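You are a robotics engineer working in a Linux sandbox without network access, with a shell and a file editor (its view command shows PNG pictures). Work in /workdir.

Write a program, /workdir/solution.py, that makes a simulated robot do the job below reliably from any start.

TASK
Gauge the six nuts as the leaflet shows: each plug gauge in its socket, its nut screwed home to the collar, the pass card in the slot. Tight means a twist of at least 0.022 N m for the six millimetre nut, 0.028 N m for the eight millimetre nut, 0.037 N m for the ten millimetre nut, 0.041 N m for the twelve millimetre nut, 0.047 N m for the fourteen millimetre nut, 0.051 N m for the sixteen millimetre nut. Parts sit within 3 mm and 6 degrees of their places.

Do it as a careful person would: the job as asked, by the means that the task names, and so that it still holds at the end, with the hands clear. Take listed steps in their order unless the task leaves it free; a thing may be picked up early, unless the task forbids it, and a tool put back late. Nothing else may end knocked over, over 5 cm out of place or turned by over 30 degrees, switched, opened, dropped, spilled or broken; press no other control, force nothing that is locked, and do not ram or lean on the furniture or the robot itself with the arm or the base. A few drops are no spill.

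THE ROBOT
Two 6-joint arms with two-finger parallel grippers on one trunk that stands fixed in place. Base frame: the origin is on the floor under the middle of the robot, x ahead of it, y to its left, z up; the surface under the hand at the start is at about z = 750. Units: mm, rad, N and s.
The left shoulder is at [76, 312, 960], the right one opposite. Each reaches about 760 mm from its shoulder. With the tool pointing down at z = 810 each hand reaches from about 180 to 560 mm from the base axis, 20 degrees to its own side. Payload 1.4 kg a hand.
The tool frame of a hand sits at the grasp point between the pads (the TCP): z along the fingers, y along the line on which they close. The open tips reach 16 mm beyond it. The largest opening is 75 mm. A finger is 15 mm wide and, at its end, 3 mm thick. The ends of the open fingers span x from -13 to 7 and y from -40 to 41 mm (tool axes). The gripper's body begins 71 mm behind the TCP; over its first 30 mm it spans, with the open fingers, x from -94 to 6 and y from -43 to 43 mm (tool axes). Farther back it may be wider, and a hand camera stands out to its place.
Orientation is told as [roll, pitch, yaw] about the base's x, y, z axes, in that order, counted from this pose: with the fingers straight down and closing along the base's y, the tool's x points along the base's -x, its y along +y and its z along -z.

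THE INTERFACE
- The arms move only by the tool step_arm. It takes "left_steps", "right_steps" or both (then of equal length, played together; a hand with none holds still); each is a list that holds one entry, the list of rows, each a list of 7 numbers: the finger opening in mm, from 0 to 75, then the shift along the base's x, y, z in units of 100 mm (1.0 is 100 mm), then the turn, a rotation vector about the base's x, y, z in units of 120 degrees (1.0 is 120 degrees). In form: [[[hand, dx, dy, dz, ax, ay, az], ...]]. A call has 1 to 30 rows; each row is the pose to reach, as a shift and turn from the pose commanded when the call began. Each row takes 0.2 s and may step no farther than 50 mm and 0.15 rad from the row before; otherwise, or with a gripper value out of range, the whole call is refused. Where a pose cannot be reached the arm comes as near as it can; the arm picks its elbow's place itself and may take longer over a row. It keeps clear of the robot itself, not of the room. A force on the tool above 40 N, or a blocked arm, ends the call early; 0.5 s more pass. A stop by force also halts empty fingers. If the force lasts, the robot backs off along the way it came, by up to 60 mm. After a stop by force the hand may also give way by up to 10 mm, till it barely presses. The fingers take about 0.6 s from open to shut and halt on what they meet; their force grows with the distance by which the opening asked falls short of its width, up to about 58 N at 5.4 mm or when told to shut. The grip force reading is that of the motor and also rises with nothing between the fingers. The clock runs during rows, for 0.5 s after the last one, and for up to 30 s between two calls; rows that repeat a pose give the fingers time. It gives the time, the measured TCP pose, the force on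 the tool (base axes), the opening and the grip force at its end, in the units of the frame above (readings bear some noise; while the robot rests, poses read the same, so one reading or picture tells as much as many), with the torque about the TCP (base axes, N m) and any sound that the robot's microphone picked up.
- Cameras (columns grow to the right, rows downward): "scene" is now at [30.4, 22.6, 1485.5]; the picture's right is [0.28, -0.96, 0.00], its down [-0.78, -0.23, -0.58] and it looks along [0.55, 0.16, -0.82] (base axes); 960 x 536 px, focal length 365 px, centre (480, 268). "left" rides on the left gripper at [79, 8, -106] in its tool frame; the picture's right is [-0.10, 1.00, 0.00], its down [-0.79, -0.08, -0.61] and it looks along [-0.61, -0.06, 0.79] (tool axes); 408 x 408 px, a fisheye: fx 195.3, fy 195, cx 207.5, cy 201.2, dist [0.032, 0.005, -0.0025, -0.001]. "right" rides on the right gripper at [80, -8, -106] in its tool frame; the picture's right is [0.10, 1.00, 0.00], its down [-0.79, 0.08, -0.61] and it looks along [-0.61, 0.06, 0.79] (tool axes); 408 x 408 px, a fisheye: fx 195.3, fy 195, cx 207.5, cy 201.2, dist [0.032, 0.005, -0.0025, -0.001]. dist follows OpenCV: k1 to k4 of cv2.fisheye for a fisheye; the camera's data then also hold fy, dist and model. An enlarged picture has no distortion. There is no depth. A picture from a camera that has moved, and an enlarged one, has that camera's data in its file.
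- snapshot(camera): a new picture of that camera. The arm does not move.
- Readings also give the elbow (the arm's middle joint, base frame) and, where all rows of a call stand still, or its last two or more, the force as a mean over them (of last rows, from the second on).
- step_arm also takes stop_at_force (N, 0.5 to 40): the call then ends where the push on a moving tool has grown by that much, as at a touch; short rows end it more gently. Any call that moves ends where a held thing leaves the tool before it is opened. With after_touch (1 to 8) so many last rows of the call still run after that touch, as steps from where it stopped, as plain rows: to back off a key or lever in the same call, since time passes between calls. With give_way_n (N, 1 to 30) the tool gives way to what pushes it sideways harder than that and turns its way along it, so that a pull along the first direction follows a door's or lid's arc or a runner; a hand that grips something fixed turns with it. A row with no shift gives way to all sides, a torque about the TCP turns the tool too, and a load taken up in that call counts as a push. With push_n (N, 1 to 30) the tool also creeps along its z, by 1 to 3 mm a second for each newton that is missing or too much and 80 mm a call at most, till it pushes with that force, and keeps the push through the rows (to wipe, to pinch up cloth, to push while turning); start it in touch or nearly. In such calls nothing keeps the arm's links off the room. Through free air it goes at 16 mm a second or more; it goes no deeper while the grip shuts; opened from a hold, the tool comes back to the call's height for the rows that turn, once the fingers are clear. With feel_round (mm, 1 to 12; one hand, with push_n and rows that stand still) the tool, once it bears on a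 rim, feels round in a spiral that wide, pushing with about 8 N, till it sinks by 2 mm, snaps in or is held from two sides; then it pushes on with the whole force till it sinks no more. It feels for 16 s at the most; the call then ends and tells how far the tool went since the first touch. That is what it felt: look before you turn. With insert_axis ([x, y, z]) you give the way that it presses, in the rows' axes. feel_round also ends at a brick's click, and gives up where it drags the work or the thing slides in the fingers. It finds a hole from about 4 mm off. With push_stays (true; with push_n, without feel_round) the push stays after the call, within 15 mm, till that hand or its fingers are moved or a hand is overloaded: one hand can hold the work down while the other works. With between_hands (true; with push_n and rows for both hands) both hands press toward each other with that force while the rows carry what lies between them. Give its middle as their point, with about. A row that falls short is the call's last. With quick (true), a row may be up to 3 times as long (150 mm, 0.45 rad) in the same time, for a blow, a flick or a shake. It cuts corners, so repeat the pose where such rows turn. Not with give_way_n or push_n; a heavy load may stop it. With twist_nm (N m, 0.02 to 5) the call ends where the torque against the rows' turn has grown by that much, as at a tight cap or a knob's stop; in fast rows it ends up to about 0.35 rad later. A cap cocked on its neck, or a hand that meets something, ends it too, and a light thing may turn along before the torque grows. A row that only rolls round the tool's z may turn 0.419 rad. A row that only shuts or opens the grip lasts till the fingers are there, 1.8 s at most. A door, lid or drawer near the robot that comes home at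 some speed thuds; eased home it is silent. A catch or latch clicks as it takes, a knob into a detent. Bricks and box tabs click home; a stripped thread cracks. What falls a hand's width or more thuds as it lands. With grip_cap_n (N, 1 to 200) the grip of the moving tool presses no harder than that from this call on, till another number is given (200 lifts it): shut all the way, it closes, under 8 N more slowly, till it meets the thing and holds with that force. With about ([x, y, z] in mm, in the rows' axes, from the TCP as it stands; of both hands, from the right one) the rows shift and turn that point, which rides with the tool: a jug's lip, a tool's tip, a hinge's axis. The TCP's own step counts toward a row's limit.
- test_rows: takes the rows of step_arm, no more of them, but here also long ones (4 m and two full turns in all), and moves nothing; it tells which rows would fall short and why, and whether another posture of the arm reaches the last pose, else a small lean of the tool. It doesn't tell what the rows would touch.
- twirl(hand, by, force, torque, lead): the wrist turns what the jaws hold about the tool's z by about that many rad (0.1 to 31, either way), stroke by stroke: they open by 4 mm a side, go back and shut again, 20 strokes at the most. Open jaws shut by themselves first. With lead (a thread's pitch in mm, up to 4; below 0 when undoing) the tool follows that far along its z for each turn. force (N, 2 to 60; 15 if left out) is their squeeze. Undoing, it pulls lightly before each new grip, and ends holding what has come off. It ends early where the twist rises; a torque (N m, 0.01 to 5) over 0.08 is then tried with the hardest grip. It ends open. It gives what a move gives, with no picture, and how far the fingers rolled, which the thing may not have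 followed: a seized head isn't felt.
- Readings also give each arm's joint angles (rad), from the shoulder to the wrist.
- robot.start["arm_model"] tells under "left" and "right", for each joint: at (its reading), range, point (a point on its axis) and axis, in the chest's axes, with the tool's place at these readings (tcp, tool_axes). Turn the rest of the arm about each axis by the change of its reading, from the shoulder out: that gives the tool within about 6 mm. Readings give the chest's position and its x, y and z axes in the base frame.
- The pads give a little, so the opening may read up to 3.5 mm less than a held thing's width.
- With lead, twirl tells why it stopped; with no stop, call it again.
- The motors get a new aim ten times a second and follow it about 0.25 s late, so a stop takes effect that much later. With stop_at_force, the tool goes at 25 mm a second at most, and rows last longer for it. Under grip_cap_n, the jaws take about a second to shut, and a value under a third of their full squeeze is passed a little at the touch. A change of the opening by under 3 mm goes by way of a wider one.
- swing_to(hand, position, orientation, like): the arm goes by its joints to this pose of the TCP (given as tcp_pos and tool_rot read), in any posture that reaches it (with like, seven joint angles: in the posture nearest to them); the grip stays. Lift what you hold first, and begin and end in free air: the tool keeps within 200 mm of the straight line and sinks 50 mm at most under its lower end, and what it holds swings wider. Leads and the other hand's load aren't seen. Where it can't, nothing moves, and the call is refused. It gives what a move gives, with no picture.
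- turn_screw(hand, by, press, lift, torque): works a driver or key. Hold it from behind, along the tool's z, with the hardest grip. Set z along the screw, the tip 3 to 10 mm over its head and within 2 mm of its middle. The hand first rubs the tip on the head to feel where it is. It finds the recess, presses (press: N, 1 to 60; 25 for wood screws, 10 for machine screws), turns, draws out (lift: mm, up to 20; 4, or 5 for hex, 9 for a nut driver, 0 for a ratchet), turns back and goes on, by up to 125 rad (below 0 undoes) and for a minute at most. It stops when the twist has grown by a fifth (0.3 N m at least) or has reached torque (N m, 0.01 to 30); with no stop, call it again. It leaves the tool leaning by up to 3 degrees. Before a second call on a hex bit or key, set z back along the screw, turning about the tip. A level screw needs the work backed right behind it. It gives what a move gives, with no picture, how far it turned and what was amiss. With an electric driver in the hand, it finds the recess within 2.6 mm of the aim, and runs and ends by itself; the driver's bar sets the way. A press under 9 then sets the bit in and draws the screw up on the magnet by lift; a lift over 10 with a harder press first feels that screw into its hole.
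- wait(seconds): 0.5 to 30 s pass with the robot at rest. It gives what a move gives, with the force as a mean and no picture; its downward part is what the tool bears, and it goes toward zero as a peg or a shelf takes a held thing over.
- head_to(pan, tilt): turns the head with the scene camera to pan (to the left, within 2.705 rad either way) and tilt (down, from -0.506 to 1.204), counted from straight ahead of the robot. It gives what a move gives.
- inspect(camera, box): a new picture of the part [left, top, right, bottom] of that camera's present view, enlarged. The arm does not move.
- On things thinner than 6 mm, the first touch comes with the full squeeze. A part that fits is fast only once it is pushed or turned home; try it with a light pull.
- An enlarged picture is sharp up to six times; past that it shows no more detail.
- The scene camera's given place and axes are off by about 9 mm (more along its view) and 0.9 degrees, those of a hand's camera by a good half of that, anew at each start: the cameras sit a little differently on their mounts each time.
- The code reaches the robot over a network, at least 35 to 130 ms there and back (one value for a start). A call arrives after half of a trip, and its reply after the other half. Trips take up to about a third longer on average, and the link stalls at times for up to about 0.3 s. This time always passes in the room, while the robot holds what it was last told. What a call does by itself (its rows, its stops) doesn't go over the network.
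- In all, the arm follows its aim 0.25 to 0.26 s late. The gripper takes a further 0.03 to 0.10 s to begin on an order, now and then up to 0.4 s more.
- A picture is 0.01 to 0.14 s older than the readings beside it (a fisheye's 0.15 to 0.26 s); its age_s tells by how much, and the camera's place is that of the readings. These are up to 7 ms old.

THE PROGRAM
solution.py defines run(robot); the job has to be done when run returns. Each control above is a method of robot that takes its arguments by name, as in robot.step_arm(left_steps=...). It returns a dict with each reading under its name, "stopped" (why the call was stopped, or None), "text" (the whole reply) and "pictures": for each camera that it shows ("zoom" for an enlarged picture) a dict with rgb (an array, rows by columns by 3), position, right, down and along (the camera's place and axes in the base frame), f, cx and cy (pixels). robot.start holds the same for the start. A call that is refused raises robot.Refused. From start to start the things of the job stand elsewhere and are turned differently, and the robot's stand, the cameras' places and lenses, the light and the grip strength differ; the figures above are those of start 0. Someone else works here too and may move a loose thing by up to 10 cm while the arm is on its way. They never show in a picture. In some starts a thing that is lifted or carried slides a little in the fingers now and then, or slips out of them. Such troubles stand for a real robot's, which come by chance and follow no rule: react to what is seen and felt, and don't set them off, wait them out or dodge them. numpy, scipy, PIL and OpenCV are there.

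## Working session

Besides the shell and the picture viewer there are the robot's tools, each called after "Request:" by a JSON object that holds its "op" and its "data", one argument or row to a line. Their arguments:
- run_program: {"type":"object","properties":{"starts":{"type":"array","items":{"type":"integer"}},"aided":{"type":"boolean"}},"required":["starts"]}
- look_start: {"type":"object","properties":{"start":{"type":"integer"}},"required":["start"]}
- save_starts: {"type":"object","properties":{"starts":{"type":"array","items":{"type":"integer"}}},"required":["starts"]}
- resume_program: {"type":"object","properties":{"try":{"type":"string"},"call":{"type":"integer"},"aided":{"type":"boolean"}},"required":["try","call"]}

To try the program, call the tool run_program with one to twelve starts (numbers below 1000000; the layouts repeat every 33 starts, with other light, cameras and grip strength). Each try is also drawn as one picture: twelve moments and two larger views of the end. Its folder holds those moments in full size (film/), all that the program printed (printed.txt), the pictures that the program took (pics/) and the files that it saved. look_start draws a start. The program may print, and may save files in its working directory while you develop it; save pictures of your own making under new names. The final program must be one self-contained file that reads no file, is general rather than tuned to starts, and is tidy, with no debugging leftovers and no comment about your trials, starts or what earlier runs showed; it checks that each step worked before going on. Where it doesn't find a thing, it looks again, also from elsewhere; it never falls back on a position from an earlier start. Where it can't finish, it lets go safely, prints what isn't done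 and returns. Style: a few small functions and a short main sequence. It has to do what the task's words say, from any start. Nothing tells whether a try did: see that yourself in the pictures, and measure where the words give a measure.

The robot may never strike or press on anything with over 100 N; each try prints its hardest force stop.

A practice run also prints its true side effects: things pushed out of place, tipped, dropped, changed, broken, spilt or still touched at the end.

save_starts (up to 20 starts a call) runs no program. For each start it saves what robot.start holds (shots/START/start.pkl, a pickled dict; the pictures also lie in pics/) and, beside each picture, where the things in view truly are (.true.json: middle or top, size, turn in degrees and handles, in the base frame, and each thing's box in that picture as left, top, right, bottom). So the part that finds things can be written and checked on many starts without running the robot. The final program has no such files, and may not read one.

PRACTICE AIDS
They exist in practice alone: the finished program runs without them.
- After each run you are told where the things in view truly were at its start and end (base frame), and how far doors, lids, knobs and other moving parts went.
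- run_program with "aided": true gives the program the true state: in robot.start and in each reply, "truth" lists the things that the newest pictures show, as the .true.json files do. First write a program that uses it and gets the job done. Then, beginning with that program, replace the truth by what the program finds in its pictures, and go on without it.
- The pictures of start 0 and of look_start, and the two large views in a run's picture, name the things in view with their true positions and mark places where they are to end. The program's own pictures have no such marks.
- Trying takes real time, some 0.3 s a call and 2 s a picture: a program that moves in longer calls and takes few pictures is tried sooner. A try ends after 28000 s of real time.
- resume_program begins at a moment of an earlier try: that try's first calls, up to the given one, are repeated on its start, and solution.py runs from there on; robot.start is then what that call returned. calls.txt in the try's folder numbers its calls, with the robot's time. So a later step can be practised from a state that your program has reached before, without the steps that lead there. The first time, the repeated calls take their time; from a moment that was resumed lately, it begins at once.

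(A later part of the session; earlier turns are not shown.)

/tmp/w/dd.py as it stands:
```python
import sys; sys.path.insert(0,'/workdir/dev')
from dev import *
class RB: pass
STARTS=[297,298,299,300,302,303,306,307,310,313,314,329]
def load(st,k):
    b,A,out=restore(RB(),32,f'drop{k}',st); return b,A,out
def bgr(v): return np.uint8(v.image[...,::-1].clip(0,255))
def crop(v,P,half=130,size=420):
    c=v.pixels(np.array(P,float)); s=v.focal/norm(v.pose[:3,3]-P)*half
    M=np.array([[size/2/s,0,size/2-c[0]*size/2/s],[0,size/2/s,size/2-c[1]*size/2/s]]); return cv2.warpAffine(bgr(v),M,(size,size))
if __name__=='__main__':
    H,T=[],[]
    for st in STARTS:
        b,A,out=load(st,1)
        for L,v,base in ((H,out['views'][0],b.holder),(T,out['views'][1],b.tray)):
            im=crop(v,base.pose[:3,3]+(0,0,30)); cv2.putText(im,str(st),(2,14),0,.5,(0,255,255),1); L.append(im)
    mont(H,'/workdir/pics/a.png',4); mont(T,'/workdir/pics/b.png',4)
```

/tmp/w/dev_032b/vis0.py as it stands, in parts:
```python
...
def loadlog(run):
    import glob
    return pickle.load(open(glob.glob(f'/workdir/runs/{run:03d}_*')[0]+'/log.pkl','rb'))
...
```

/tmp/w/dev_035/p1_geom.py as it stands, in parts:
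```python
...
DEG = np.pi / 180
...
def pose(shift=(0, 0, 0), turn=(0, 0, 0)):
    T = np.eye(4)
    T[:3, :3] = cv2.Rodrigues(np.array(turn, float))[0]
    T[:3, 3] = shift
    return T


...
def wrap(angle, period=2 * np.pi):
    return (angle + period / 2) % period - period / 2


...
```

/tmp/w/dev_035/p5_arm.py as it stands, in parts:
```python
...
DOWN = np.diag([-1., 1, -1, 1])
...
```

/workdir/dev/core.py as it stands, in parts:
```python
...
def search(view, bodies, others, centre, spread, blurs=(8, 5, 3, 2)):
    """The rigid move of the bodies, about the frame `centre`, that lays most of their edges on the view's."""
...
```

View /workdir/pics/a.png

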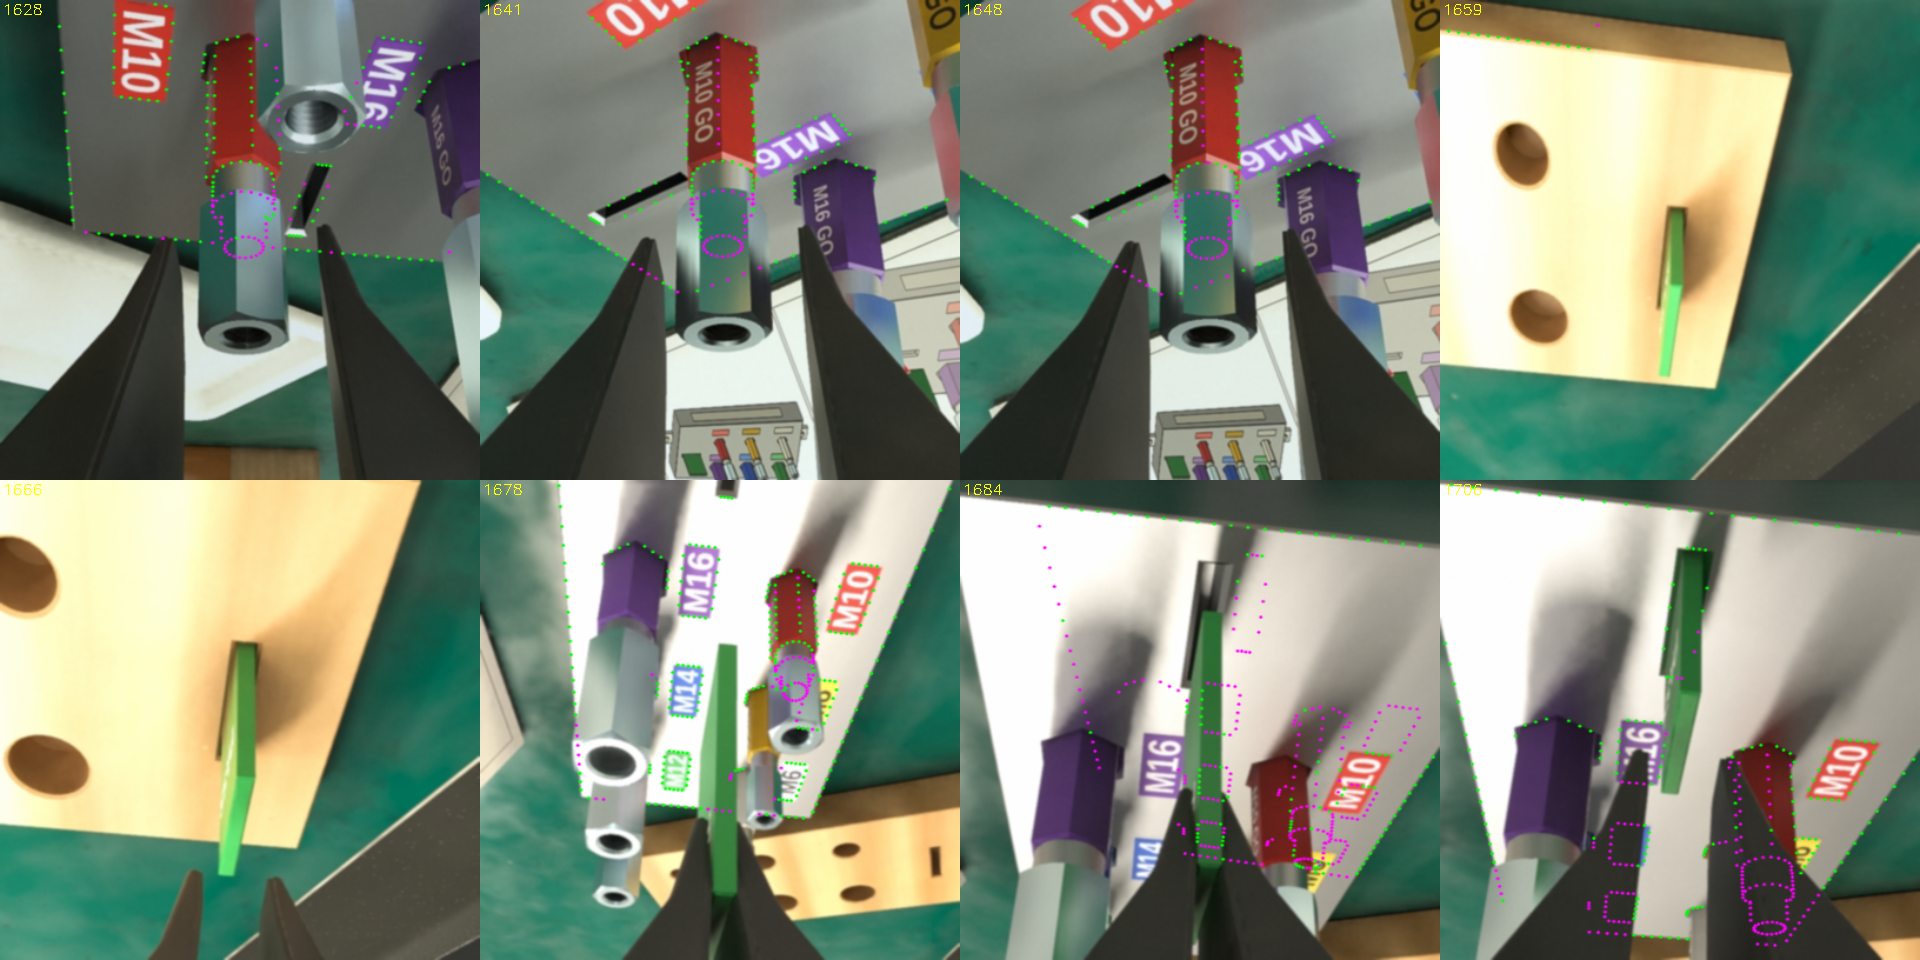

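```bash
cd /workdir/runs; ls | sed 's/_start.*//' | uniq -c | tr '\n' ' '; echo; for r in 0{20..31}; do echo -n "$r:$(cat ${r}_*/dbg.txt 2>/dev/null | grep -c 'stroke 1.*True')/$(cat ${r}_*/dbg.txt 2>/dev/null | grep -c 'gauge.*true') "; done; echo; d=$(ls -d 030_* | head -1); grep -n "stroke 1.*True" $d/dbg.txt | head -3; grep -A32 -m1 "stroke 1.*True" $d/dbg.txt | cut -c1-200
```

```text
      1 001       1 003       1 004      12 005       4 006       1 007       1 008       1 009       1 010      12 011       4 012       3 013       1 014       6 015       6 016      12 017       6 018       1 019      12 020       3 021       6 022       4 023      11 024      11 025       6 026      12 027      12 028      12 029      12 030      12 031      12 032      12 033      12 034      12 035 
020:72/1080 021:0/30 022:0/0 023:0/30 024:0/0 025:108/0 026:0/0 027:144/0 028:0/0 029:0/0 030:0/0 031:0/0 grep: 030_start321/dbg.txt: No such file or directory
grep: 030_start321/dbg.txt: No such file or directory
```

```bash
cd /tmp/w; cat > y2.py <<'E'
import re,glob,numpy as np,collections
R=collections.defaultdict(list)
for d in sorted(glob.glob('/workdir/runs/020_*')):
    tight=0
    for l in open(d+'/dbg.txt'):
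        if 'stroke' in l: tight=l.strip().endswith('True')
        m=re.search(r'refit M(\d+) gauge.*true .* yaw (\S+)',l)
        if m and tight: R[int(m[1])].append(int((float(m[2])+90+30)%60-30)); tight=0
for k in sorted(R): print(k,R[k])
E
python3 y2.py; d=/workdir/runs/027_start*; d=$(ls -d $d | head -1); ls $d | head -30 | tr '\n' ' '; grep -A26 -m1 "stroke 1.*True" $d/dbg.txt | cut -c1-180; diff <(sed -n '/^def centre_gauge/,/^# ---/p' /tmp/w/core_027.py) <(sed -n '/^def centre_gauge/,/^# ---/p' /workdir/dev/core.py)
```

```text
6 [-5, -7, -7, -7, -6, -7, -3, -8, -7, -5, -7, -6]
8 [-5, -7, -7, -6, -7, -7, -5, -6, -5, -5, -7, -4]
10 [-6, -6, -6, -6, -5, -5, -5, -5, -5, -5, -6, -5]
12 [-5, -5, -5, -5, -5, -5, -5, -5, -5, -5, -5, -3]
14 [-5, -5, -5, -5, -4, -5, -4, -5, -5, -4, -5, -5]
16 [-4, -4, -4, -4, -4, -4, -4, -4, -2, -4, -4, -4]
calls.txt ck.txt ck_M10ga.pkl ck_M10nu.pkl ck_M12ga.pkl ck_M12nu.pkl ck_M14ga.pkl ck_M14nu.pkl ck_M16ga.pkl ck_M16nu.pkl ck_M6gau.pkl ck_M6nut.pkl ck_M8gau.pkl ck_M8nut.pkl ck_fixtu.pkl ck_passc.pkl dbg.txt film film.png log.pkl pics printed.txt solution.py 530   stroke 1 start [-1.3 1.0 0.9 -0.4 -0.0 0.3] end [-1.1 -0.3 0.5 -0.3 0.5 1.5] [18.9, 20.4] [0.14, 0.24] True
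531   grip (33.04,) gap 33.7 [0.9 -0.0 -1.4 0.3 -0.2 -0.8]
534   sight r fixture [-0.1 -0.2 -0.1 -0.1 0.0 -0.1] q0.99 n178
534     refit M12 gauge q0.85 [0.0 -0.0 -0.0 0.1 0.1 -0.3] at [519.9 -15.3 796.5] 
534     refit M12 nut q0.83 [0.4 -0.0 -0.2 0.0 -0.0 -46.0] at [520.2 -15.2 843.2] 
534   THREAD_LEFT 0.11
536   grip (0, 12) gap 18.9 [-0.2 -0.4 -1.6 0.0 0.4 0.3]
537   stroke 1 start [0.1 1.5 -0.4 -0.0 -0.0 0.2] end [-0.9 0.2 -1.9 -0.3 0.3 1.7] [20.0] [0.26] True
538   grip (33.04,) gap 32.9 [-0.8 -0.5 -1.9 0.2 0.3 -1.0]
541   sight r fixture [0.5 -0.2 0.1 0.0 0.0 0.0] q0.99 n179
541     refit M12 gauge q0.84 [0.0 0.0 -0.0 -0.1 0.0 -0.0] at [519.9 -15.3 796.5] 
541     refit M12 nut q0.81 [0.0 -0.0 0.1 -0.0 -0.0 7.2] at [519.9 -15.3 843.3] 
541   THREAD_LEFT 0.23
543   settle 2 [0.1 0.5 0.1 0.1 -0.0 0.2] trim [3.5 3.2 3.5 -3.0 0.8 -2.4]
544   grip (0, 6.0) gap 19.2 [-2.2 -0.8 -2.6 -0.1 0.6 0.3]
546   grip (33.04,) gap 32.9 [0.9 0.2 0.0 0.3 -0.1 0.3]
549   sight r fixture [-0.0 -0.5 -0.2 0.1 0.0 0.0] q1.00 n181
549     refit M12 gauge q0.90 [-0.0 0.0 -0.1 0.0 0.0 -1.4] at [519.9 -15.3 796.4] 
549     refit M12 nut q0.91 [0.1 -0.1 -0.1 -0.0 0.0 2.3] at [520.0 -15.3 843.2] 
549   THREAD_LEFT 0.18
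555   settle 6 [0.3 0.2 -0.0 0.1 -0.1 -0.1] trim [6.3 -2.1 3.2 -8.8 -3.3 -6.7]
556   grip (0, 6.0) gap 18.9 [-0.3 0.0 1.1 -0.1 0.2 0.0]
558   grip (33.04,) gap 32.9 [0.1 -0.1 0.2 -0.0 0.0 -0.1]
561   sight r fixture [-0.1 -0.2 0.2 0.0 -0.0 0.0] q0.99 n188
561     refit M12 gauge q0.88 [0.2 -0.0 0.0 -0.0 0.1 1.2] at [520.2 -15.4 796.4] 
561     refit M12 nut q0.94 [0.1 0.0 0.1 0.0 0.0 1.2] at [520.3 -15.4 843.3] 
561   THREAD_LEFT 0.23
5c5
<         off = wrap(heading_of(bench.fixture.pose) - heading_of(gauge.pose), 2 * SWEEP)
---
>         off = out_of_square(bench, gauge)
13c13
<         gauge.pose, nut.pose = gauge.pose @ spin(off / 2), nut.pose @ spin(off / 2)
---
>         nut.pose = nut.pose @ spin(off / 2)
15a16,17
> 
> 
```

```bash
cd /tmp/w; cat > y3.py <<'E'
from dd import *
import re
def hd(r,side):
    T=pose(r[side+'_tcp_pos'],Rotation.from_euler('xyz',r[side+'_tool_rot']).as_rotvec())@DOWN; return np.arctan2(T[1,1],T[0,1])/DEG,T[:3,3]
for d in sorted(glob.glob('/workdir/runs/027_*')):
    st=int(d.split('start')[1]); log=loadlog(27,st); L=open(d+'/dbg.txt').read().split('\n')
    for i,l in enumerate(L):
        if 'grip (0, 6.0)' in l:
            n=int(l.split()[0]); side=[k for k in log[n][1] if 'steps' in k][0][:-6]
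            a,b,c,e=(log[n+k][2] for k in (-1,0,1,2)); rows=log[n+1][1][side+'_steps'][0]
            g=[x for x in L[i:i+8] if 'refit' in x]; size=g[0].split()[2]
            ch=[float(re.search(r'\[(.*?)\]',x)[1].split()[5]) for x in g[:2]]
            cmd=rows[-1][6]*120; turn=wrap((hd(c,side)[0]-hd(b,side)[0])*DEG)/DEG
            print(st,n,side[0],size,'cmd %.1f turn %.1f'%(cmd,turn),'gap',b[side+'_finger_gap'],c[side+'_finger_gap'],'shift',(hd(c,side)[1]-hd(a,side)[1]).round(1),'gauge %.1f nut %.1f'%(ch[0]+cmd/2,ch[1]+cmd/2))
E
python3 y3.py | awk 'NR<=75'
```

```text
23 544 r M12 cmd 4.6 turn 3.8 gap 19.2 18.9 shift [-2.3 -0.9 -2.7] gauge 0.9 nut 4.6
23 556 r M12 cmd 3.7 turn 3.4 gap 18.9 18.9 shift [-0.3  0.3  0.8] gauge 3.1 nut 3.1
23 741 r M14 cmd 5.0 turn 4.7 gap 21.8 21.8 shift [0.8 0.9 4.6] gauge 3.8 nut 5.0
23 927 r M16 cmd 3.9 turn 3.9 gap 24.1 24.1 shift [-0.1  0.2 -1.4] gauge 3.1 nut 4.0
23 1138 l M6 cmd 6.3 turn 5.9 gap 9.2 9.2 shift [-1.3 -1.7 -2.4] gauge 5.6 nut 5.4
23 1358 r M8 cmd 4.4 turn 4.4 gap 12.9 12.9 shift [ 0.3  1.5 -0.4] gauge 2.7 nut 4.6
23 1552 r M10 cmd 4.3 turn 3.9 gap 17.0 17.0 shift [-1.5  0.2 -1.6] gauge 3.4 nut 4.0
24 504 l M12 cmd 5.0 turn 4.4 gap 19.1 18.8 shift [-0.5 -0.1 -0.1] gauge 4.0 nut 4.9
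24 697 l M14 cmd 3.9 turn 4.0 gap 22.0 22.0 shift [ 0.6 -0.2  2.2] gauge 3.3 nut 4.7
24 893 l M16 cmd 3.6 turn 3.5 gap 24.1 23.8 shift [-1.4 -0.5  0.3] gauge 2.7 nut 3.9
24 1082 l M6 cmd 4.8 turn 4.7 gap 9.3 9.3 shift [-1.5 -0.8 -1. ] gauge 3.5 nut 5.2
24 1526 r M10 cmd 4.1 turn 4.1 gap 16.8 16.8 shift [-1.3 -0.5 -0.2] gauge 3.3 nut 3.8
25 542 l M12 cmd 5.8 turn 5.8 gap 18.9 18.9 shift [0.7 0.2 0.1] gauge 6.3 nut 5.6
25 734 l M14 cmd 4.3 turn 3.9 gap 21.9 21.9 shift [-0.7  0.3 -1.3] gauge 3.5 nut 4.5
25 924 r M16 cmd 5.0 turn 4.8 gap 24.0 24.0 shift [ 0.  -0.6  0.3] gauge 4.4 nut 5.4
25 1140 l M6 cmd 7.2 turn 7.4 gap 9.3 9.3 shift [-0.2 -2.2 -0.2] gauge 6.7 nut 7.3
25 1343 r M8 cmd 6.0 turn 5.7 gap 12.9 12.9 shift [ 0.5 -0.2 -0.2] gauge 5.0 nut 6.0
25 1541 l M10 cmd 5.4 turn 5.3 gap 16.8 16.8 shift [-1.   0.5  1.3] gauge 5.0 nut 5.8
26 547 l M12 cmd 4.6 turn 4.3 gap 18.8 18.8 shift [-1.1 -1.   0.7] gauge 4.2 nut 4.1
26 750 l M14 cmd 4.2 turn 3.9 gap 22.0 22.0 shift [ 0.5 -1.7  3.5] gauge 3.3 nut 4.0
26 942 r M16 cmd 5.0 turn 4.4 gap 24.1 24.1 shift [0.6 0.4 1.2] gauge 2.7 nut 5.3
26 1144 l M6 cmd -4.0 turn -4.0 gap 9.3 9.3 shift [0.7 0.6 0.9] gauge -2.4 nut -5.3
26 1353 l M8 cmd 2.7 turn 2.5 gap 12.8 12.8 shift [-0.4 -0.4  1.9] gauge 3.0 nut 2.1
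26 1551 l M10 cmd 5.5 turn 5.3 gap 16.8 16.8 shift [-1.5 -0.6 -0.5] gauge 5.9 nut 5.1
27 552 r M12 cmd 4.9 turn 4.3 gap 18.9 18.9 shift [ 0.  -1.4 -2. ] gauge 3.5 nut 4.9
27 741 r M14 cmd 4.7 turn 4.3 gap 21.8 21.8 shift [ 1.1 -0.9  2.2] gauge 2.3 nut 4.5
27 749 r M14 cmd 2.3 turn 1.9 gap 21.8 21.8 shift [-0.1 -1.9 -1.1] gauge 1.8 nut 2.1
27 929 r M16 cmd 4.1 turn 3.8 gap 24.0 24.0 shift [ 0.3 -0.4  1. ] gauge 3.8 nut 4.8
27 1128 l M6 cmd 6.2 turn 6.1 gap 9.6 9.6 shift [-1.3 -1.  -1.1] gauge 5.5 nut 7.5
27 1327 r M8 cmd 3.6 turn 3.8 gap 12.8 12.8 shift [ 0.8 -0.2 -1.6] gauge 2.1 nut 4.1
28 524 l M12 cmd 2.8 turn 2.6 gap 19.0 19.0 shift [ 0.5  0.2 -1.1] gauge 0.7 nut 2.6
28 711 r M14 cmd 5.8 turn 5.6 gap 22.0 22.0 shift [ 0.4 -0.9  1.4] gauge 6.1 nut 6.2
28 908 r M16 cmd 4.6 turn 4.2 gap 23.9 23.9 shift [-0.3  0.   0.9] gauge 4.4 nut 5.4
28 1136 l M6 cmd 6.9 turn 6.5 gap 9.9 9.9 shift [-0.6 -1.2 -0.1] gauge 6.7 nut 8.2
28 1349 l M8 cmd 4.7 turn 4.5 gap 12.9 12.9 shift [-0.7 -1.1 -0.8] gauge 5.2 nut 6.2
28 1536 r M10 cmd 5.1 turn 4.7 gap 16.7 16.7 shift [ 0.6 -0.8 -0.4] gauge 3.5 nut 6.2
29 519 l M12 cmd 4.2 turn 3.8 gap 19.0 19.0 shift [ 0.3 -0.8 -1. ] gauge 2.7 nut 4.2
29 743 l M14 cmd 4.3 turn 4.2 gap 21.8 21.8 shift [-1.5  0.9 -0.1] gauge 3.7 nut 4.6
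29 939 r M16 cmd 4.7 turn 4.3 gap 23.9 23.9 shift [1.  0.1 3.5] gauge 3.5 nut 3.9
29 1139 l M6 cmd 5.1 turn 4.9 gap 9.9 9.9 shift [ 0.1  0.5 -1.8] gauge 4.3 nut 5.0
29 1373 l M8 cmd -5.0 turn -4.9 gap 12.7 13.0 shift [-0.4  0.7  1.2] gauge -4.2 nut -6.1
29 1564 l M10 cmd 3.8 turn 3.8 gap 16.9 16.9 shift [-0.1  0.9 -2.7] gauge 3.5 nut 4.1
30 518 l M12 cmd 3.1 turn 3.0 gap 18.9 18.9 shift [-0.4 -0.5 -0.5] gauge 1.0 nut 2.7
30 711 r M14 cmd 4.6 turn 4.3 gap 22.2 21.9 shift [ 0.  -1.3  0.1] gauge 3.1 nut 4.3
30 906 r M16 cmd 4.2 turn 3.3 gap 24.0 24.0 shift [0.8 0.4 0.4] gauge 2.6 nut 2.8
30 1113 l M6 cmd 4.9 turn 4.5 gap 9.9 9.9 shift [-0.6 -0.8  1.2] gauge 3.2 nut 5.6
30 1323 r M8 cmd 6.8 turn 6.7 gap 12.9 12.9 shift [-1.  -1.3 -1.8] gauge 5.8 nut 7.0
31 533 l M12 cmd 4.8 turn 4.6 gap 19.0 18.9 shift [-0.9 -0.9 -0.6] gauge 3.6 nut 5.4
31 729 r M14 cmd 5.6 turn 5.2 gap 22.0 21.8 shift [ 1.1 -0.2  1.4] gauge 6.4 nut 5.5
31 928 r M16 cmd 4.4 turn 3.8 gap 24.1 23.9 shift [-0.5 -1.2  0.7] gauge 3.3 nut 4.5
31 1118 l M6 cmd 7.1 turn 7.2 gap 9.8 9.8 shift [-0.1 -0.9 -1.6] gauge 6.0 nut 6.9
31 1307 r M8 cmd 5.8 turn 5.4 gap 12.7 12.7 shift [0.9 0.7 0.2] gauge 3.4 nut 5.9
32 521 l M12 cmd 4.8 turn 4.6 gap 18.8 18.8 shift [-0.6  0.5 -2. ] gauge 4.1 nut 4.8
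32 717 l M14 cmd 3.8 turn 3.7 gap 22.0 22.0 shift [ 0.7 -1.7 -0.1] gauge 2.5 nut 3.2
32 905 r M16 cmd 4.7 turn 4.3 gap 24.1 23.8 shift [ 0.6 -0.2  2.9] gauge 3.8 nut 4.7
32 1117 l M6 cmd 7.5 turn 7.4 gap 9.9 9.9 shift [-0.6 -2.2 -0.5] gauge 7.0 nut 7.0
32 1522 r M10 cmd 5.8 turn 5.4 gap 16.8 16.8 shift [-0.5  0.2  0.5] gauge 4.6 nut 6.5
47 527 l M12 cmd 3.7 turn 3.6 gap 18.9 18.9 shift [ 0.6  0.  -0.1] gauge 1.9 nut 3.4
47 728 l M14 cmd 4.2 turn 3.9 gap 21.9 21.9 shift [-0.5 -0.2  1.1] gauge 3.0 nut 4.1
47 917 r M16 cmd 4.2 turn 3.9 gap 24.1 24.0 shift [0.1 0.5 2.3] gauge 3.3 nut 3.8
47 1125 l M6 cmd 5.7 turn 5.9 gap 9.9 9.9 shift [-0.3  0.5 -0.9] gauge 4.5 nut 7.5
47 1334 l M8 cmd 2.9 turn 2.9 gap 12.8 12.8 shift [-0.9  0.5 -1.9] gauge 1.1 nut 2.9
47 1530 r M10 cmd 4.8 turn 4.6 gap 16.8 16.8 shift [-1.1 -1.5  0.4] gauge 3.7 nut 5.1
50 560 l M12 cmd 3.5 turn 3.4 gap 19.0 19.0 shift [-0.7 -0.4 -1.2] gauge 1.7 nut 3.7
50 752 r M14 cmd 5.4 turn 4.9 gap 22.4 22.0 shift [-0.3  0.9  0.3] gauge 1.6 nut 5.5
50 759 r M14 cmd 3.7 turn 3.4 gap 22.0 22.0 shift [-0.4 -0.7  0.9] gauge 3.5 nut 3.6
50 945 r M16 cmd 4.0 turn 3.6 gap 23.9 23.9 shift [0.  0.  1.6] gauge 3.2 nut 3.5
50 1156 l M6 cmd 6.9 turn 6.7 gap 9.5 9.5 shift [-0.7 -0.8 -0.5] gauge 6.2 nut 7.4
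50 1347 r M8 cmd 6.8 turn 6.4 gap 12.9 12.9 shift [-0.8  0.6 -0.6] gauge 5.6 nut 6.9
50 1535 r M10 cmd 3.9 turn 3.7 gap 16.7 16.7 shift [1.2 1.  0. ] gauge 4.3 nut 3.1
```

```bash
cd /workdir; ls; cmp solution.py /tmp/w/solution_035.py && echo same; wc solution.py; cat dev/p8_nuts.py
```

```text
dev
pics
runs
shots
solution.py
start0
same
 1774 10577 82837 solution.py
# ---------------------------------------------------------------- screwing the nuts on

SWEEP = 30 * DEG
FINGER_TIGHT = 12  # N of grip; the jaws ride up the flats at more than twice the twist that is asked for


def on_stud(gauge, height, heading):
    return pose(apply(gauge.pose, (0, 0, height)), (0, 0, heading))


def look_at_stud(arm, bench, gauge):
    return sight(arm, bench, bench.fixture, apply(gauge.pose, (0, 0, gauge.length)))


def is_caught(arm, bench, gauge):
    """Pull lightly: a nut that is in the thread takes the gauge along."""
    standing, start = gauge.pose, arm.tool
    rise(arm, 6)
    views = look_at_stud(arm, bench, gauge)
    fits = []
    for lift in (0, arm.tool[2, 3] - start[2, 3]):
        gauge.pose = up(lift) @ standing
        fits.append(refit(views, gauge, bench.things + arm.fingers, (.5, .5, 1, .015, .015, .06)))
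    gauge.pose = standing
    if fits[1] > fits[0]:
        lower(arm, start, np.inf, 8)
    return fits[1] > fits[0]


def start_thread(arm, bench, gauge, heading):
    """Set the held nut on the stud, and turn it under a light push till the thread has caught."""
    nut = arm.held

    def hand(height, turn):
        return on_stud(gauge, gauge.length + height, heading + turn) @ inv(arm.in_hand)

    travel(arm, hand(0, SWEEP))
    sight(arm, bench, bench.fixture, nut.pose[:3, 3])
    for _ in range(5):
        arm.settle(hand(12, SWEEP), 2)
        refit(look_at_stud(arm, bench, gauge), gauge, bench.things + arm.fingers, IN_SOCKET)
        arm.settle(hand(5, SWEEP), 1)
        lower(arm, hand(-3, SWEEP), 3.5, 11)
        pressed = (arm.goal - hand(0, SWEEP))[2, 3]
        arm.follow([hand(pressed, turn) for turn in np.linspace(SWEEP, -SWEEP, 9)])
        if is_caught(arm, bench, gauge):
            release(arm)
            bench.fitted.append(nut)
            thread_left(arm, bench, gauge, nut)
            return rise(arm, 25)
        arm.go(hand(12, -SWEEP))
    raise Trouble(f"the {nut.name} does not catch the thread")


def thread_left(arm, bench, gauge, nut):
    """How far the nut is from the collar."""
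    if refit_on_stud(look_at_stud(arm, bench, gauge), bench, nut, bench.things + arm.fingers, ALONG_STUD) < .5:
        raise Trouble(f"the {nut.name} is not on its gauge")
    return height_on(gauge, nut) - COLLAR_TOP


def stroke(arm, nut, arc, careful):
    """Swing the open hand back and turn the nut on by a sixth. Returns whether it forced the jaws apart."""
    arm.follow(between(arm.goal, arc[0]) + arc, open_width(nut, True))
    arm.steer(arc[-1], .5)
    if not careful:
        arm.follow(arc[-1:] * 2 + arc[::-1], 0, grip_cap_n=FINGER_TIGHT)
        return False
    arm.grip(0, FINGER_TIGHT)
    narrowest = arm.gap
    for first in range(len(arc) - 2, 0, -2):
        arm.follow([arc[first], arc[first - 1]])
        if arm.gap - narrowest > .05 * nut.width:
            return True
        narrowest = min(narrowest, arm.gap)
    return False


def flats_from(heading, nut, lowest):
    """The turn from that heading, not below the lowest, at which the jaws are square to the nut's flats."""
    return (heading_of(nut.pose) - heading - lowest) % (2 * SWEEP) + lowest


def screw_home(arm, bench, nut, grip, heading):
    """Run the nut down to the collar, slowly at the last, till it has twice refused to turn there."""
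    gauge, advance, refusals = bench.gauges[nut.size], PITCH[nut.size] / 6, 0
    end_of_stroke = spin(heading - SWEEP - heading_of(nut.pose)) @ grip
    hover(arm, bench, nut, end_of_stroke, open_width(nut, True))
    descend(arm, bench, nut, end_of_stroke)
    left = thread_left(arm, bench, gauge, nut)
    for _ in range(14):
        quick = 0 if refusals else int(np.clip((left - .5) / advance, 0, 12))
        for start in [min(flats_from(heading, nut, -.3), SWEEP)] + [SWEEP] * ((quick or 6) - 1):
            turns = np.linspace(-SWEEP, start, 9)
            arc = [on_stud(gauge, COLLAR_TOP + max(left, 0), heading + turn) @ grip for turn in turns]
            tight = stroke(arm, nut, arc, not quick)
            if tight:
                break
            left -= advance
        arm.grip(open_width(nut, True))
        nut.pose = on_stud(gauge, COLLAR_TOP + max(left, 0), heading_of(arm.tool @ inv(grip)))
        left = thread_left(arm, bench, gauge, nut)
        refusals = refusals + 1 if tight and left < .8 else 0
        if refusals == 2:
            return
    raise Trouble(f"the {nut.name} did not come tight at the collar")


def centre_gauge(arm, bench, nut, grip, heading):
    """Tightening has turned the gauge through the play of its socket: ease it back, together with its nut."""
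    gauge = bench.gauges[nut.size]
    for allowed in (2.5, 2.5, 3.5, 5):
        off = out_of_square(bench, gauge)
        if abs(off) < allowed * DEG:
            return
        square = heading + flats_from(heading, nut, -SWEEP - off / 2)
        arm.settle(on_stud(gauge, COLLAR_TOP, square) @ grip, 1.2)
        arm.grip(0, FINGER_TIGHT / 2)
        arm.go(on_stud(gauge, COLLAR_TOP, square + off) @ grip)
        arm.grip(open_width(nut, True))
        nut.pose = nut.pose @ spin(off / 2)
        thread_left(arm, bench, gauge, nut)
    raise Trouble(f"the {gauge.name} does not stand square in its socket")
```

```bash
cd /workdir; cat dev/p9_main.py; grep -n "def out_of_square" -A22 dev/core.py; grep -n "def refit_on_stud" -A32 dev/core.py; grep -n "IN_SOCKET\|ALONG_STUD" dev/core.py; cat /tmp/w/y1.py; ls runs | tail -5
```

```text
# ---------------------------------------------------------------- the job

GAUGE_ORDER, NUT_ORDER = (16, 14, 12, 10, 8, 6), (12, 14, 16, 6, 8, 10)
GAUGE_GRIPS, CARD_GRIPS = (46, 52), (50, 53)  # the heights at which they may be held


def set_up(arms, bench):
    """Clear the head's view, and find the things."""
    for arm in arms:
        arm.go(resting(arm), opening=50)
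        arm.calibrate()
    for head in HEAD_POSES:
        bench.look(*head)
        try:
            return bench.survey()
        except Trouble as trouble:
            print("Mishap:", trouble)
    raise Trouble("the things were not found on the bench")


def take_bearings(arms, bench, fixture):
    """Let each arm find itself over the fixture."""
    middle = apply(fixture.pose, (0, 0, FIXTURE_TOP))
    for arm in arms:
        toward = middle - (60, 300 * arm.side, middle[2])
        travel(arm, hand_pose(middle - 90 * unit(toward), np.arctan2(toward[1], toward[0]), .35))
        sight(arm, bench, fixture, middle + (0, 0, 30))
        park(arm)


def fetch(arms, bench, part, heights, targets, sweep=(0,), mate=None):
    """Have the part in a hand. Returns the arm and the best of the targets."""
    for arm in arms:
        if arm.held is part:
            merit, target = ease(arm, part, inv(arm.in_hand), targets, bench.obstacles(part, mate), sweep)
            if merit > -6 or part is bench.card:
                return arm, target
            put_back(arm, bench)
            raise Trouble(f"the {part.name} needs another grip")
    return take_up(arms, bench, part, lambda: grip_options(arms, bench, part, heights, targets, sweep, mate), sweep)


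def seat_gauge(arms, bench, gauge):
    if gauge not in bench.fitted:
        arm, target = fetch(arms, bench, gauge, GAUGE_GRIPS, ways_round(bench.socket(gauge), 6))
        insert(arm, bench, target)


def slot_places(arm, bench):
    """The card in its slot, either way round. At the end of the arm's reach it leans a little towards the robot."""
    slot = bench.socket(bench.card)
    elbow = arm.joints_for(slot @ spin(np.pi) @ TAKING)[2]
    lean = np.interp(elbow, (.9, 1.1), (3 * DEG, 0))
    return ways_round(pose(slot[:3, 3], (0, -lean, 0)) @ spin(heading_of(slot)), 2)


def seat_card(arms, bench, card):
    """Where neither arm reaches both the holder and the slot with ease, the left passes the card to the right."""
    left, right = arms
    targets = slot_places(right, bench)
    if card in bench.in_holder:
        direct = max([option[0] for option in grip_options(arms, bench, card, CARD_GRIPS, targets)], default=-3)
        if direct < min(2, ease(left, card, GIVING, [card.pose], bench.obstacles(card))[0]):
            park(right)
            hover(left, bench, card, GIVING, open_width(card))
            pick(left, bench, card, GIVING)
    if left.held and ease(left, card, inv(left.in_hand), targets, bench.obstacles(card))[0] < -3:
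        hand_over(left, right, bench)
    if card not in bench.fitted:
        arm, target = fetch(arms, bench, card, CARD_GRIPS, targets)
        insert(arm, bench, target)


def screw_on(arms, bench, nut):
    gauge, sweep = bench.gauges[nut.size], (-SWEEP, 0, SWEEP)
    height, targets = max(.6 * nut.length, 15), ways_round(gauge.pose @ up(COLLAR_TOP), 24)
    if nut not in bench.fitted:
        arm, target = fetch(arms, bench, nut, (height, height + 3, height + 6), targets, sweep, gauge)
        start_thread(arm, bench, gauge, heading_of(target))
    arm, grip, target = choose_grip(arms, nut, grip_options(arms, bench, nut, (height,), targets, sweep, gauge), sweep)
    screw_home(arm, bench, nut, grip, heading_of(target))
    centre_gauge(arm, bench, nut, grip, heading_of(target))
    rise(arm, 25)


def persist(arms, bench, step, parts):
    """Do the step with the first of the parts that can be got at, and return that part.
    After a mishap, take stock and take the step up anew."""
    skipped = 0
    for attempt in range(5 + len(parts)):
        part = parts[skipped % len(parts)]
        try:
            if attempt:
                take_stock(arms, bench, HEAD_POSES[attempt // 2 % len(HEAD_POSES)])
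            stand_up(arms, bench, part)
            step(arms, bench, part)
            return part
        except (Trouble, bench.robot.Refused) as trouble:
            print("Mishap:", trouble)
            skipped += attempt > 0 and isinstance(trouble, Blocked)
    raise Trouble(f"gave up at the {parts[0].name}")


def stand_down(arms, bench):
    """End with empty hands, clear of everything."""
    for arm in reversed(arms):
        for move in (withdraw, lambda arm: put_back(arm, bench), withdraw):
            try:
                move(arm)
            except (Trouble, bench.robot.Refused) as trouble:
                print("Mishap:", trouble)


def run(robot):
    bench, arms = Bench(robot), [Arm(robot, "left"), Arm(robot, "right")]
    steps = {seat_gauge: [bench.gauges[size] for size in GAUGE_ORDER],
             screw_on: [bench.nuts[size] for size in NUT_ORDER], seat_card: [bench.card]}
    try:
        set_up(arms, bench)
        persist(arms, bench, take_bearings, [bench.fixture])
        for step, parts in steps.items():
            while parts:
                parts.remove(persist(arms, bench, step, parts))
    except (Trouble, robot.Refused) as trouble:
        print("Stopped:", trouble)
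    stand_down(arms, bench)
    undone = [part.name for parts in steps.values() for part in parts]
    print("Not done: " + ", ".join(undone) if undone else "All six nuts are gauged.")
1199:def out_of_square(bench, gauge):
1200-    """The turn that would set the gauge square in its socket."""
1201-    return wrap(heading_of(bench.fixture.pose) - heading_of(gauge.pose), 60 * DEG)
1202-
1203-
1204-def height_on(gauge, nut):
1205-    return apply(inv(gauge.pose), nut.pose[:3, 3])[2]
1206-
1207-
1208-def locate(views, bench, base, others, tool):
1209-    """Where the views of the base put the tool, which is believed to be near this pose, and how well they fit."""
1210-    anchors, trials = [thing for thing in bench.group(base) if thing.pose is not None], []
1211-    for doubt in (0, 1, 1, 1.7, 1.7):
1212-        views[0].pose = tool @ views[0].on_hand
1213-        if doubt:
1214-            move = search(views[0], anchors, others, tool, doubt * np.repeat((6, .025), 3), (5 + doubt, 4, 3, 2))
1215-            views[0].pose = inv(move) @ views[0].pose
1216-        align(views[:1], dict.fromkeys(anchors), others, (6, 6, 6, .04, .04, .04), (10, 6, 4))
1217-        views[1].pose = views[0].pose @ inv(views[0].on_hand) @ views[1].on_hand
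1218-        align(views, dict.fromkeys(anchors), others, (3, 3, 3, .02, .02, .02), (5, 3, 2))
1219-        trials.append((agreement(views, base, others)[0], views[0].pose @ inv(views[0].on_hand)))
1220-        quality, seen = max(trials, key=lambda trial: trial[0])
1221-        if quality > .9 or quality > .75 and sum(apart(seen, other) < 1.5 for _, other in trials) > 1:
1184:def refit_on_stud(views, bench, nut, others, wider=None):
1185-    """Fit a nut's gauge, anywhere in the play of its socket; then the nut, near the height it is believed at,
1186-    else anywhere on the stud. Returns how well the nut fits."""
1187-    gauge = bench.gauges[nut.size]
1188-    believed, heading = height_on(gauge, nut), heading_of(nut.pose)
1189-    starts = [gauge.pose @ spin(out_of_square(bench, gauge) + angle * DEG) for angle in (0, -5, 5)]
1190-    refit_from(starts, views, gauge, others, IN_SOCKET)
1191-    for heights in ([believed], np.linspace(COLLAR_TOP, gauge.length, 6)):
1192-        starts = [gauge.pose @ up(height) @ spin(heading - heading_of(gauge.pose)) for height in heights]
1193-        quality = refit_from(starts, views, nut, others, ON_STUD, wider)
1194-        if quality > .5 and COLLAR_TOP - 1.5 < height_on(gauge, nut) < gauge.length + 1.5:
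1195-            return quality
1196-    return 0
1197-
1198-
1199-def out_of_square(bench, gauge):
1200-    """The turn that would set the gauge square in its socket."""
1201-    return wrap(heading_of(bench.fixture.pose) - heading_of(gauge.pose), 60 * DEG)
1202-
1203-
1204-def height_on(gauge, nut):
1205-    return apply(inv(gauge.pose), nut.pose[:3, 3])[2]
1206-
1207-
1208-def locate(views, bench, base, others, tool):
1209-    """Where the views of the base put the tool, which is believed to be near this pose, and how well they fit."""
1210-    anchors, trials = [thing for thing in bench.group(base) if thing.pose is not None], []
1211-    for doubt in (0, 1, 1, 1.7, 1.7):
1212-        views[0].pose = tool @ views[0].on_hand
1213-        if doubt:
1214-            move = search(views[0], anchors, others, tool, doubt * np.repeat((6, .025), 3), (5 + doubt, 4, 3, 2))
1215-            views[0].pose = inv(move) @ views[0].pose
1216-        align(views[:1], dict.fromkeys(anchors), others, (6, 6, 6, .04, .04, .04), (10, 6, 4))
1150:IN_SOCKET = (.3, .3, .5, .012, .012, .08)
1152:ALONG_STUD = (.2, .2, 1.2, 0, 0, .3)
1190:    refit_from(starts, views, gauge, others, IN_SOCKET)
1414:    quality = refit(views, part, bench.things + arm.fingers, IN_SOCKET)
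1562:        refit(look_at_stud(arm, bench, gauge), gauge, bench.things + arm.fingers, IN_SOCKET)
1578:    if refit_on_stud(look_at_stud(arm, bench, gauge), bench, nut, bench.things + arm.fingers, ALONG_STUD) < .5:
from dd import *
import json
def pic(d,n):
    j=json.load(open(f'{d}/pics/{n:03d}_zoom.json')); j['rgb']=cv2.imread(f'{d}/pics/{n:03d}_zoom.png')[...,::-1]; return View(j)
def scene(x,y):
    b=Bench(None); b.fixture.pose=pose((x+22,y-80,TABLE),(0,0,-np.pi/2))
    for s in SIZES: b.gauges[s].pose=b.socket(b.gauges[s])
    return b
def pairs(d,lo,hi):
    N=sorted(int(os.path.basename(f).split('_')[0]) for f in glob.glob(d+'/pics/*_zoom.png'))
    return [n for n in N if n+1 in N and n-1 not in N and lo<=n<=hi]
def fitted(d,n,b):
    V=[pic(d,n),pic(d,n+1)]; T=V[0].pose
    for v in V: v.on_hand=inv(T)@v.pose
    for k in range(4):
        seen,q=locate(V,b,b.fixture,b.things,T)
        if q>.7: break
        V[0].pose=T; T=inv(search(V[0],[b.fixture],b.things,T@up(120),np.repeat((12,.06),3),(10,6,3,2)))@T
    for v in V: v.pose=seen@v.on_hand
    return V,q
if __name__=='__main__':
    st,x,y,size,lo,hi=map(int,sys.argv[1:7]); d=f'/workdir/runs/035_start{st}'; b=scene(x,y); g=b.gauges[size]; L=[]
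    for n in pairs(d,lo,hi):
        V,q=fitted(d,n,b); out=[]
        for a in (0,-5,5):
            g.pose=b.socket(g)@spin(a*DEG); r=refit(V,g,b.things,IN_SOCKET); out.append('%.1f(%.2f)'%(-out_of_square(b,g)/DEG,r))
        print(n,'q%.2f'%q,*out)
        im=cv2.resize(draw(V[1],[g,b.fixture],b.things,1),(480,480)); cv2.putText(im,str(n),(2,14),0,.5,(0,255,255),1); L.append(im)
    mont(L[-8:],'/workdir/pics/a.png',4)
035_start352
035_start353
035_start354
035_start355
035_start356
```

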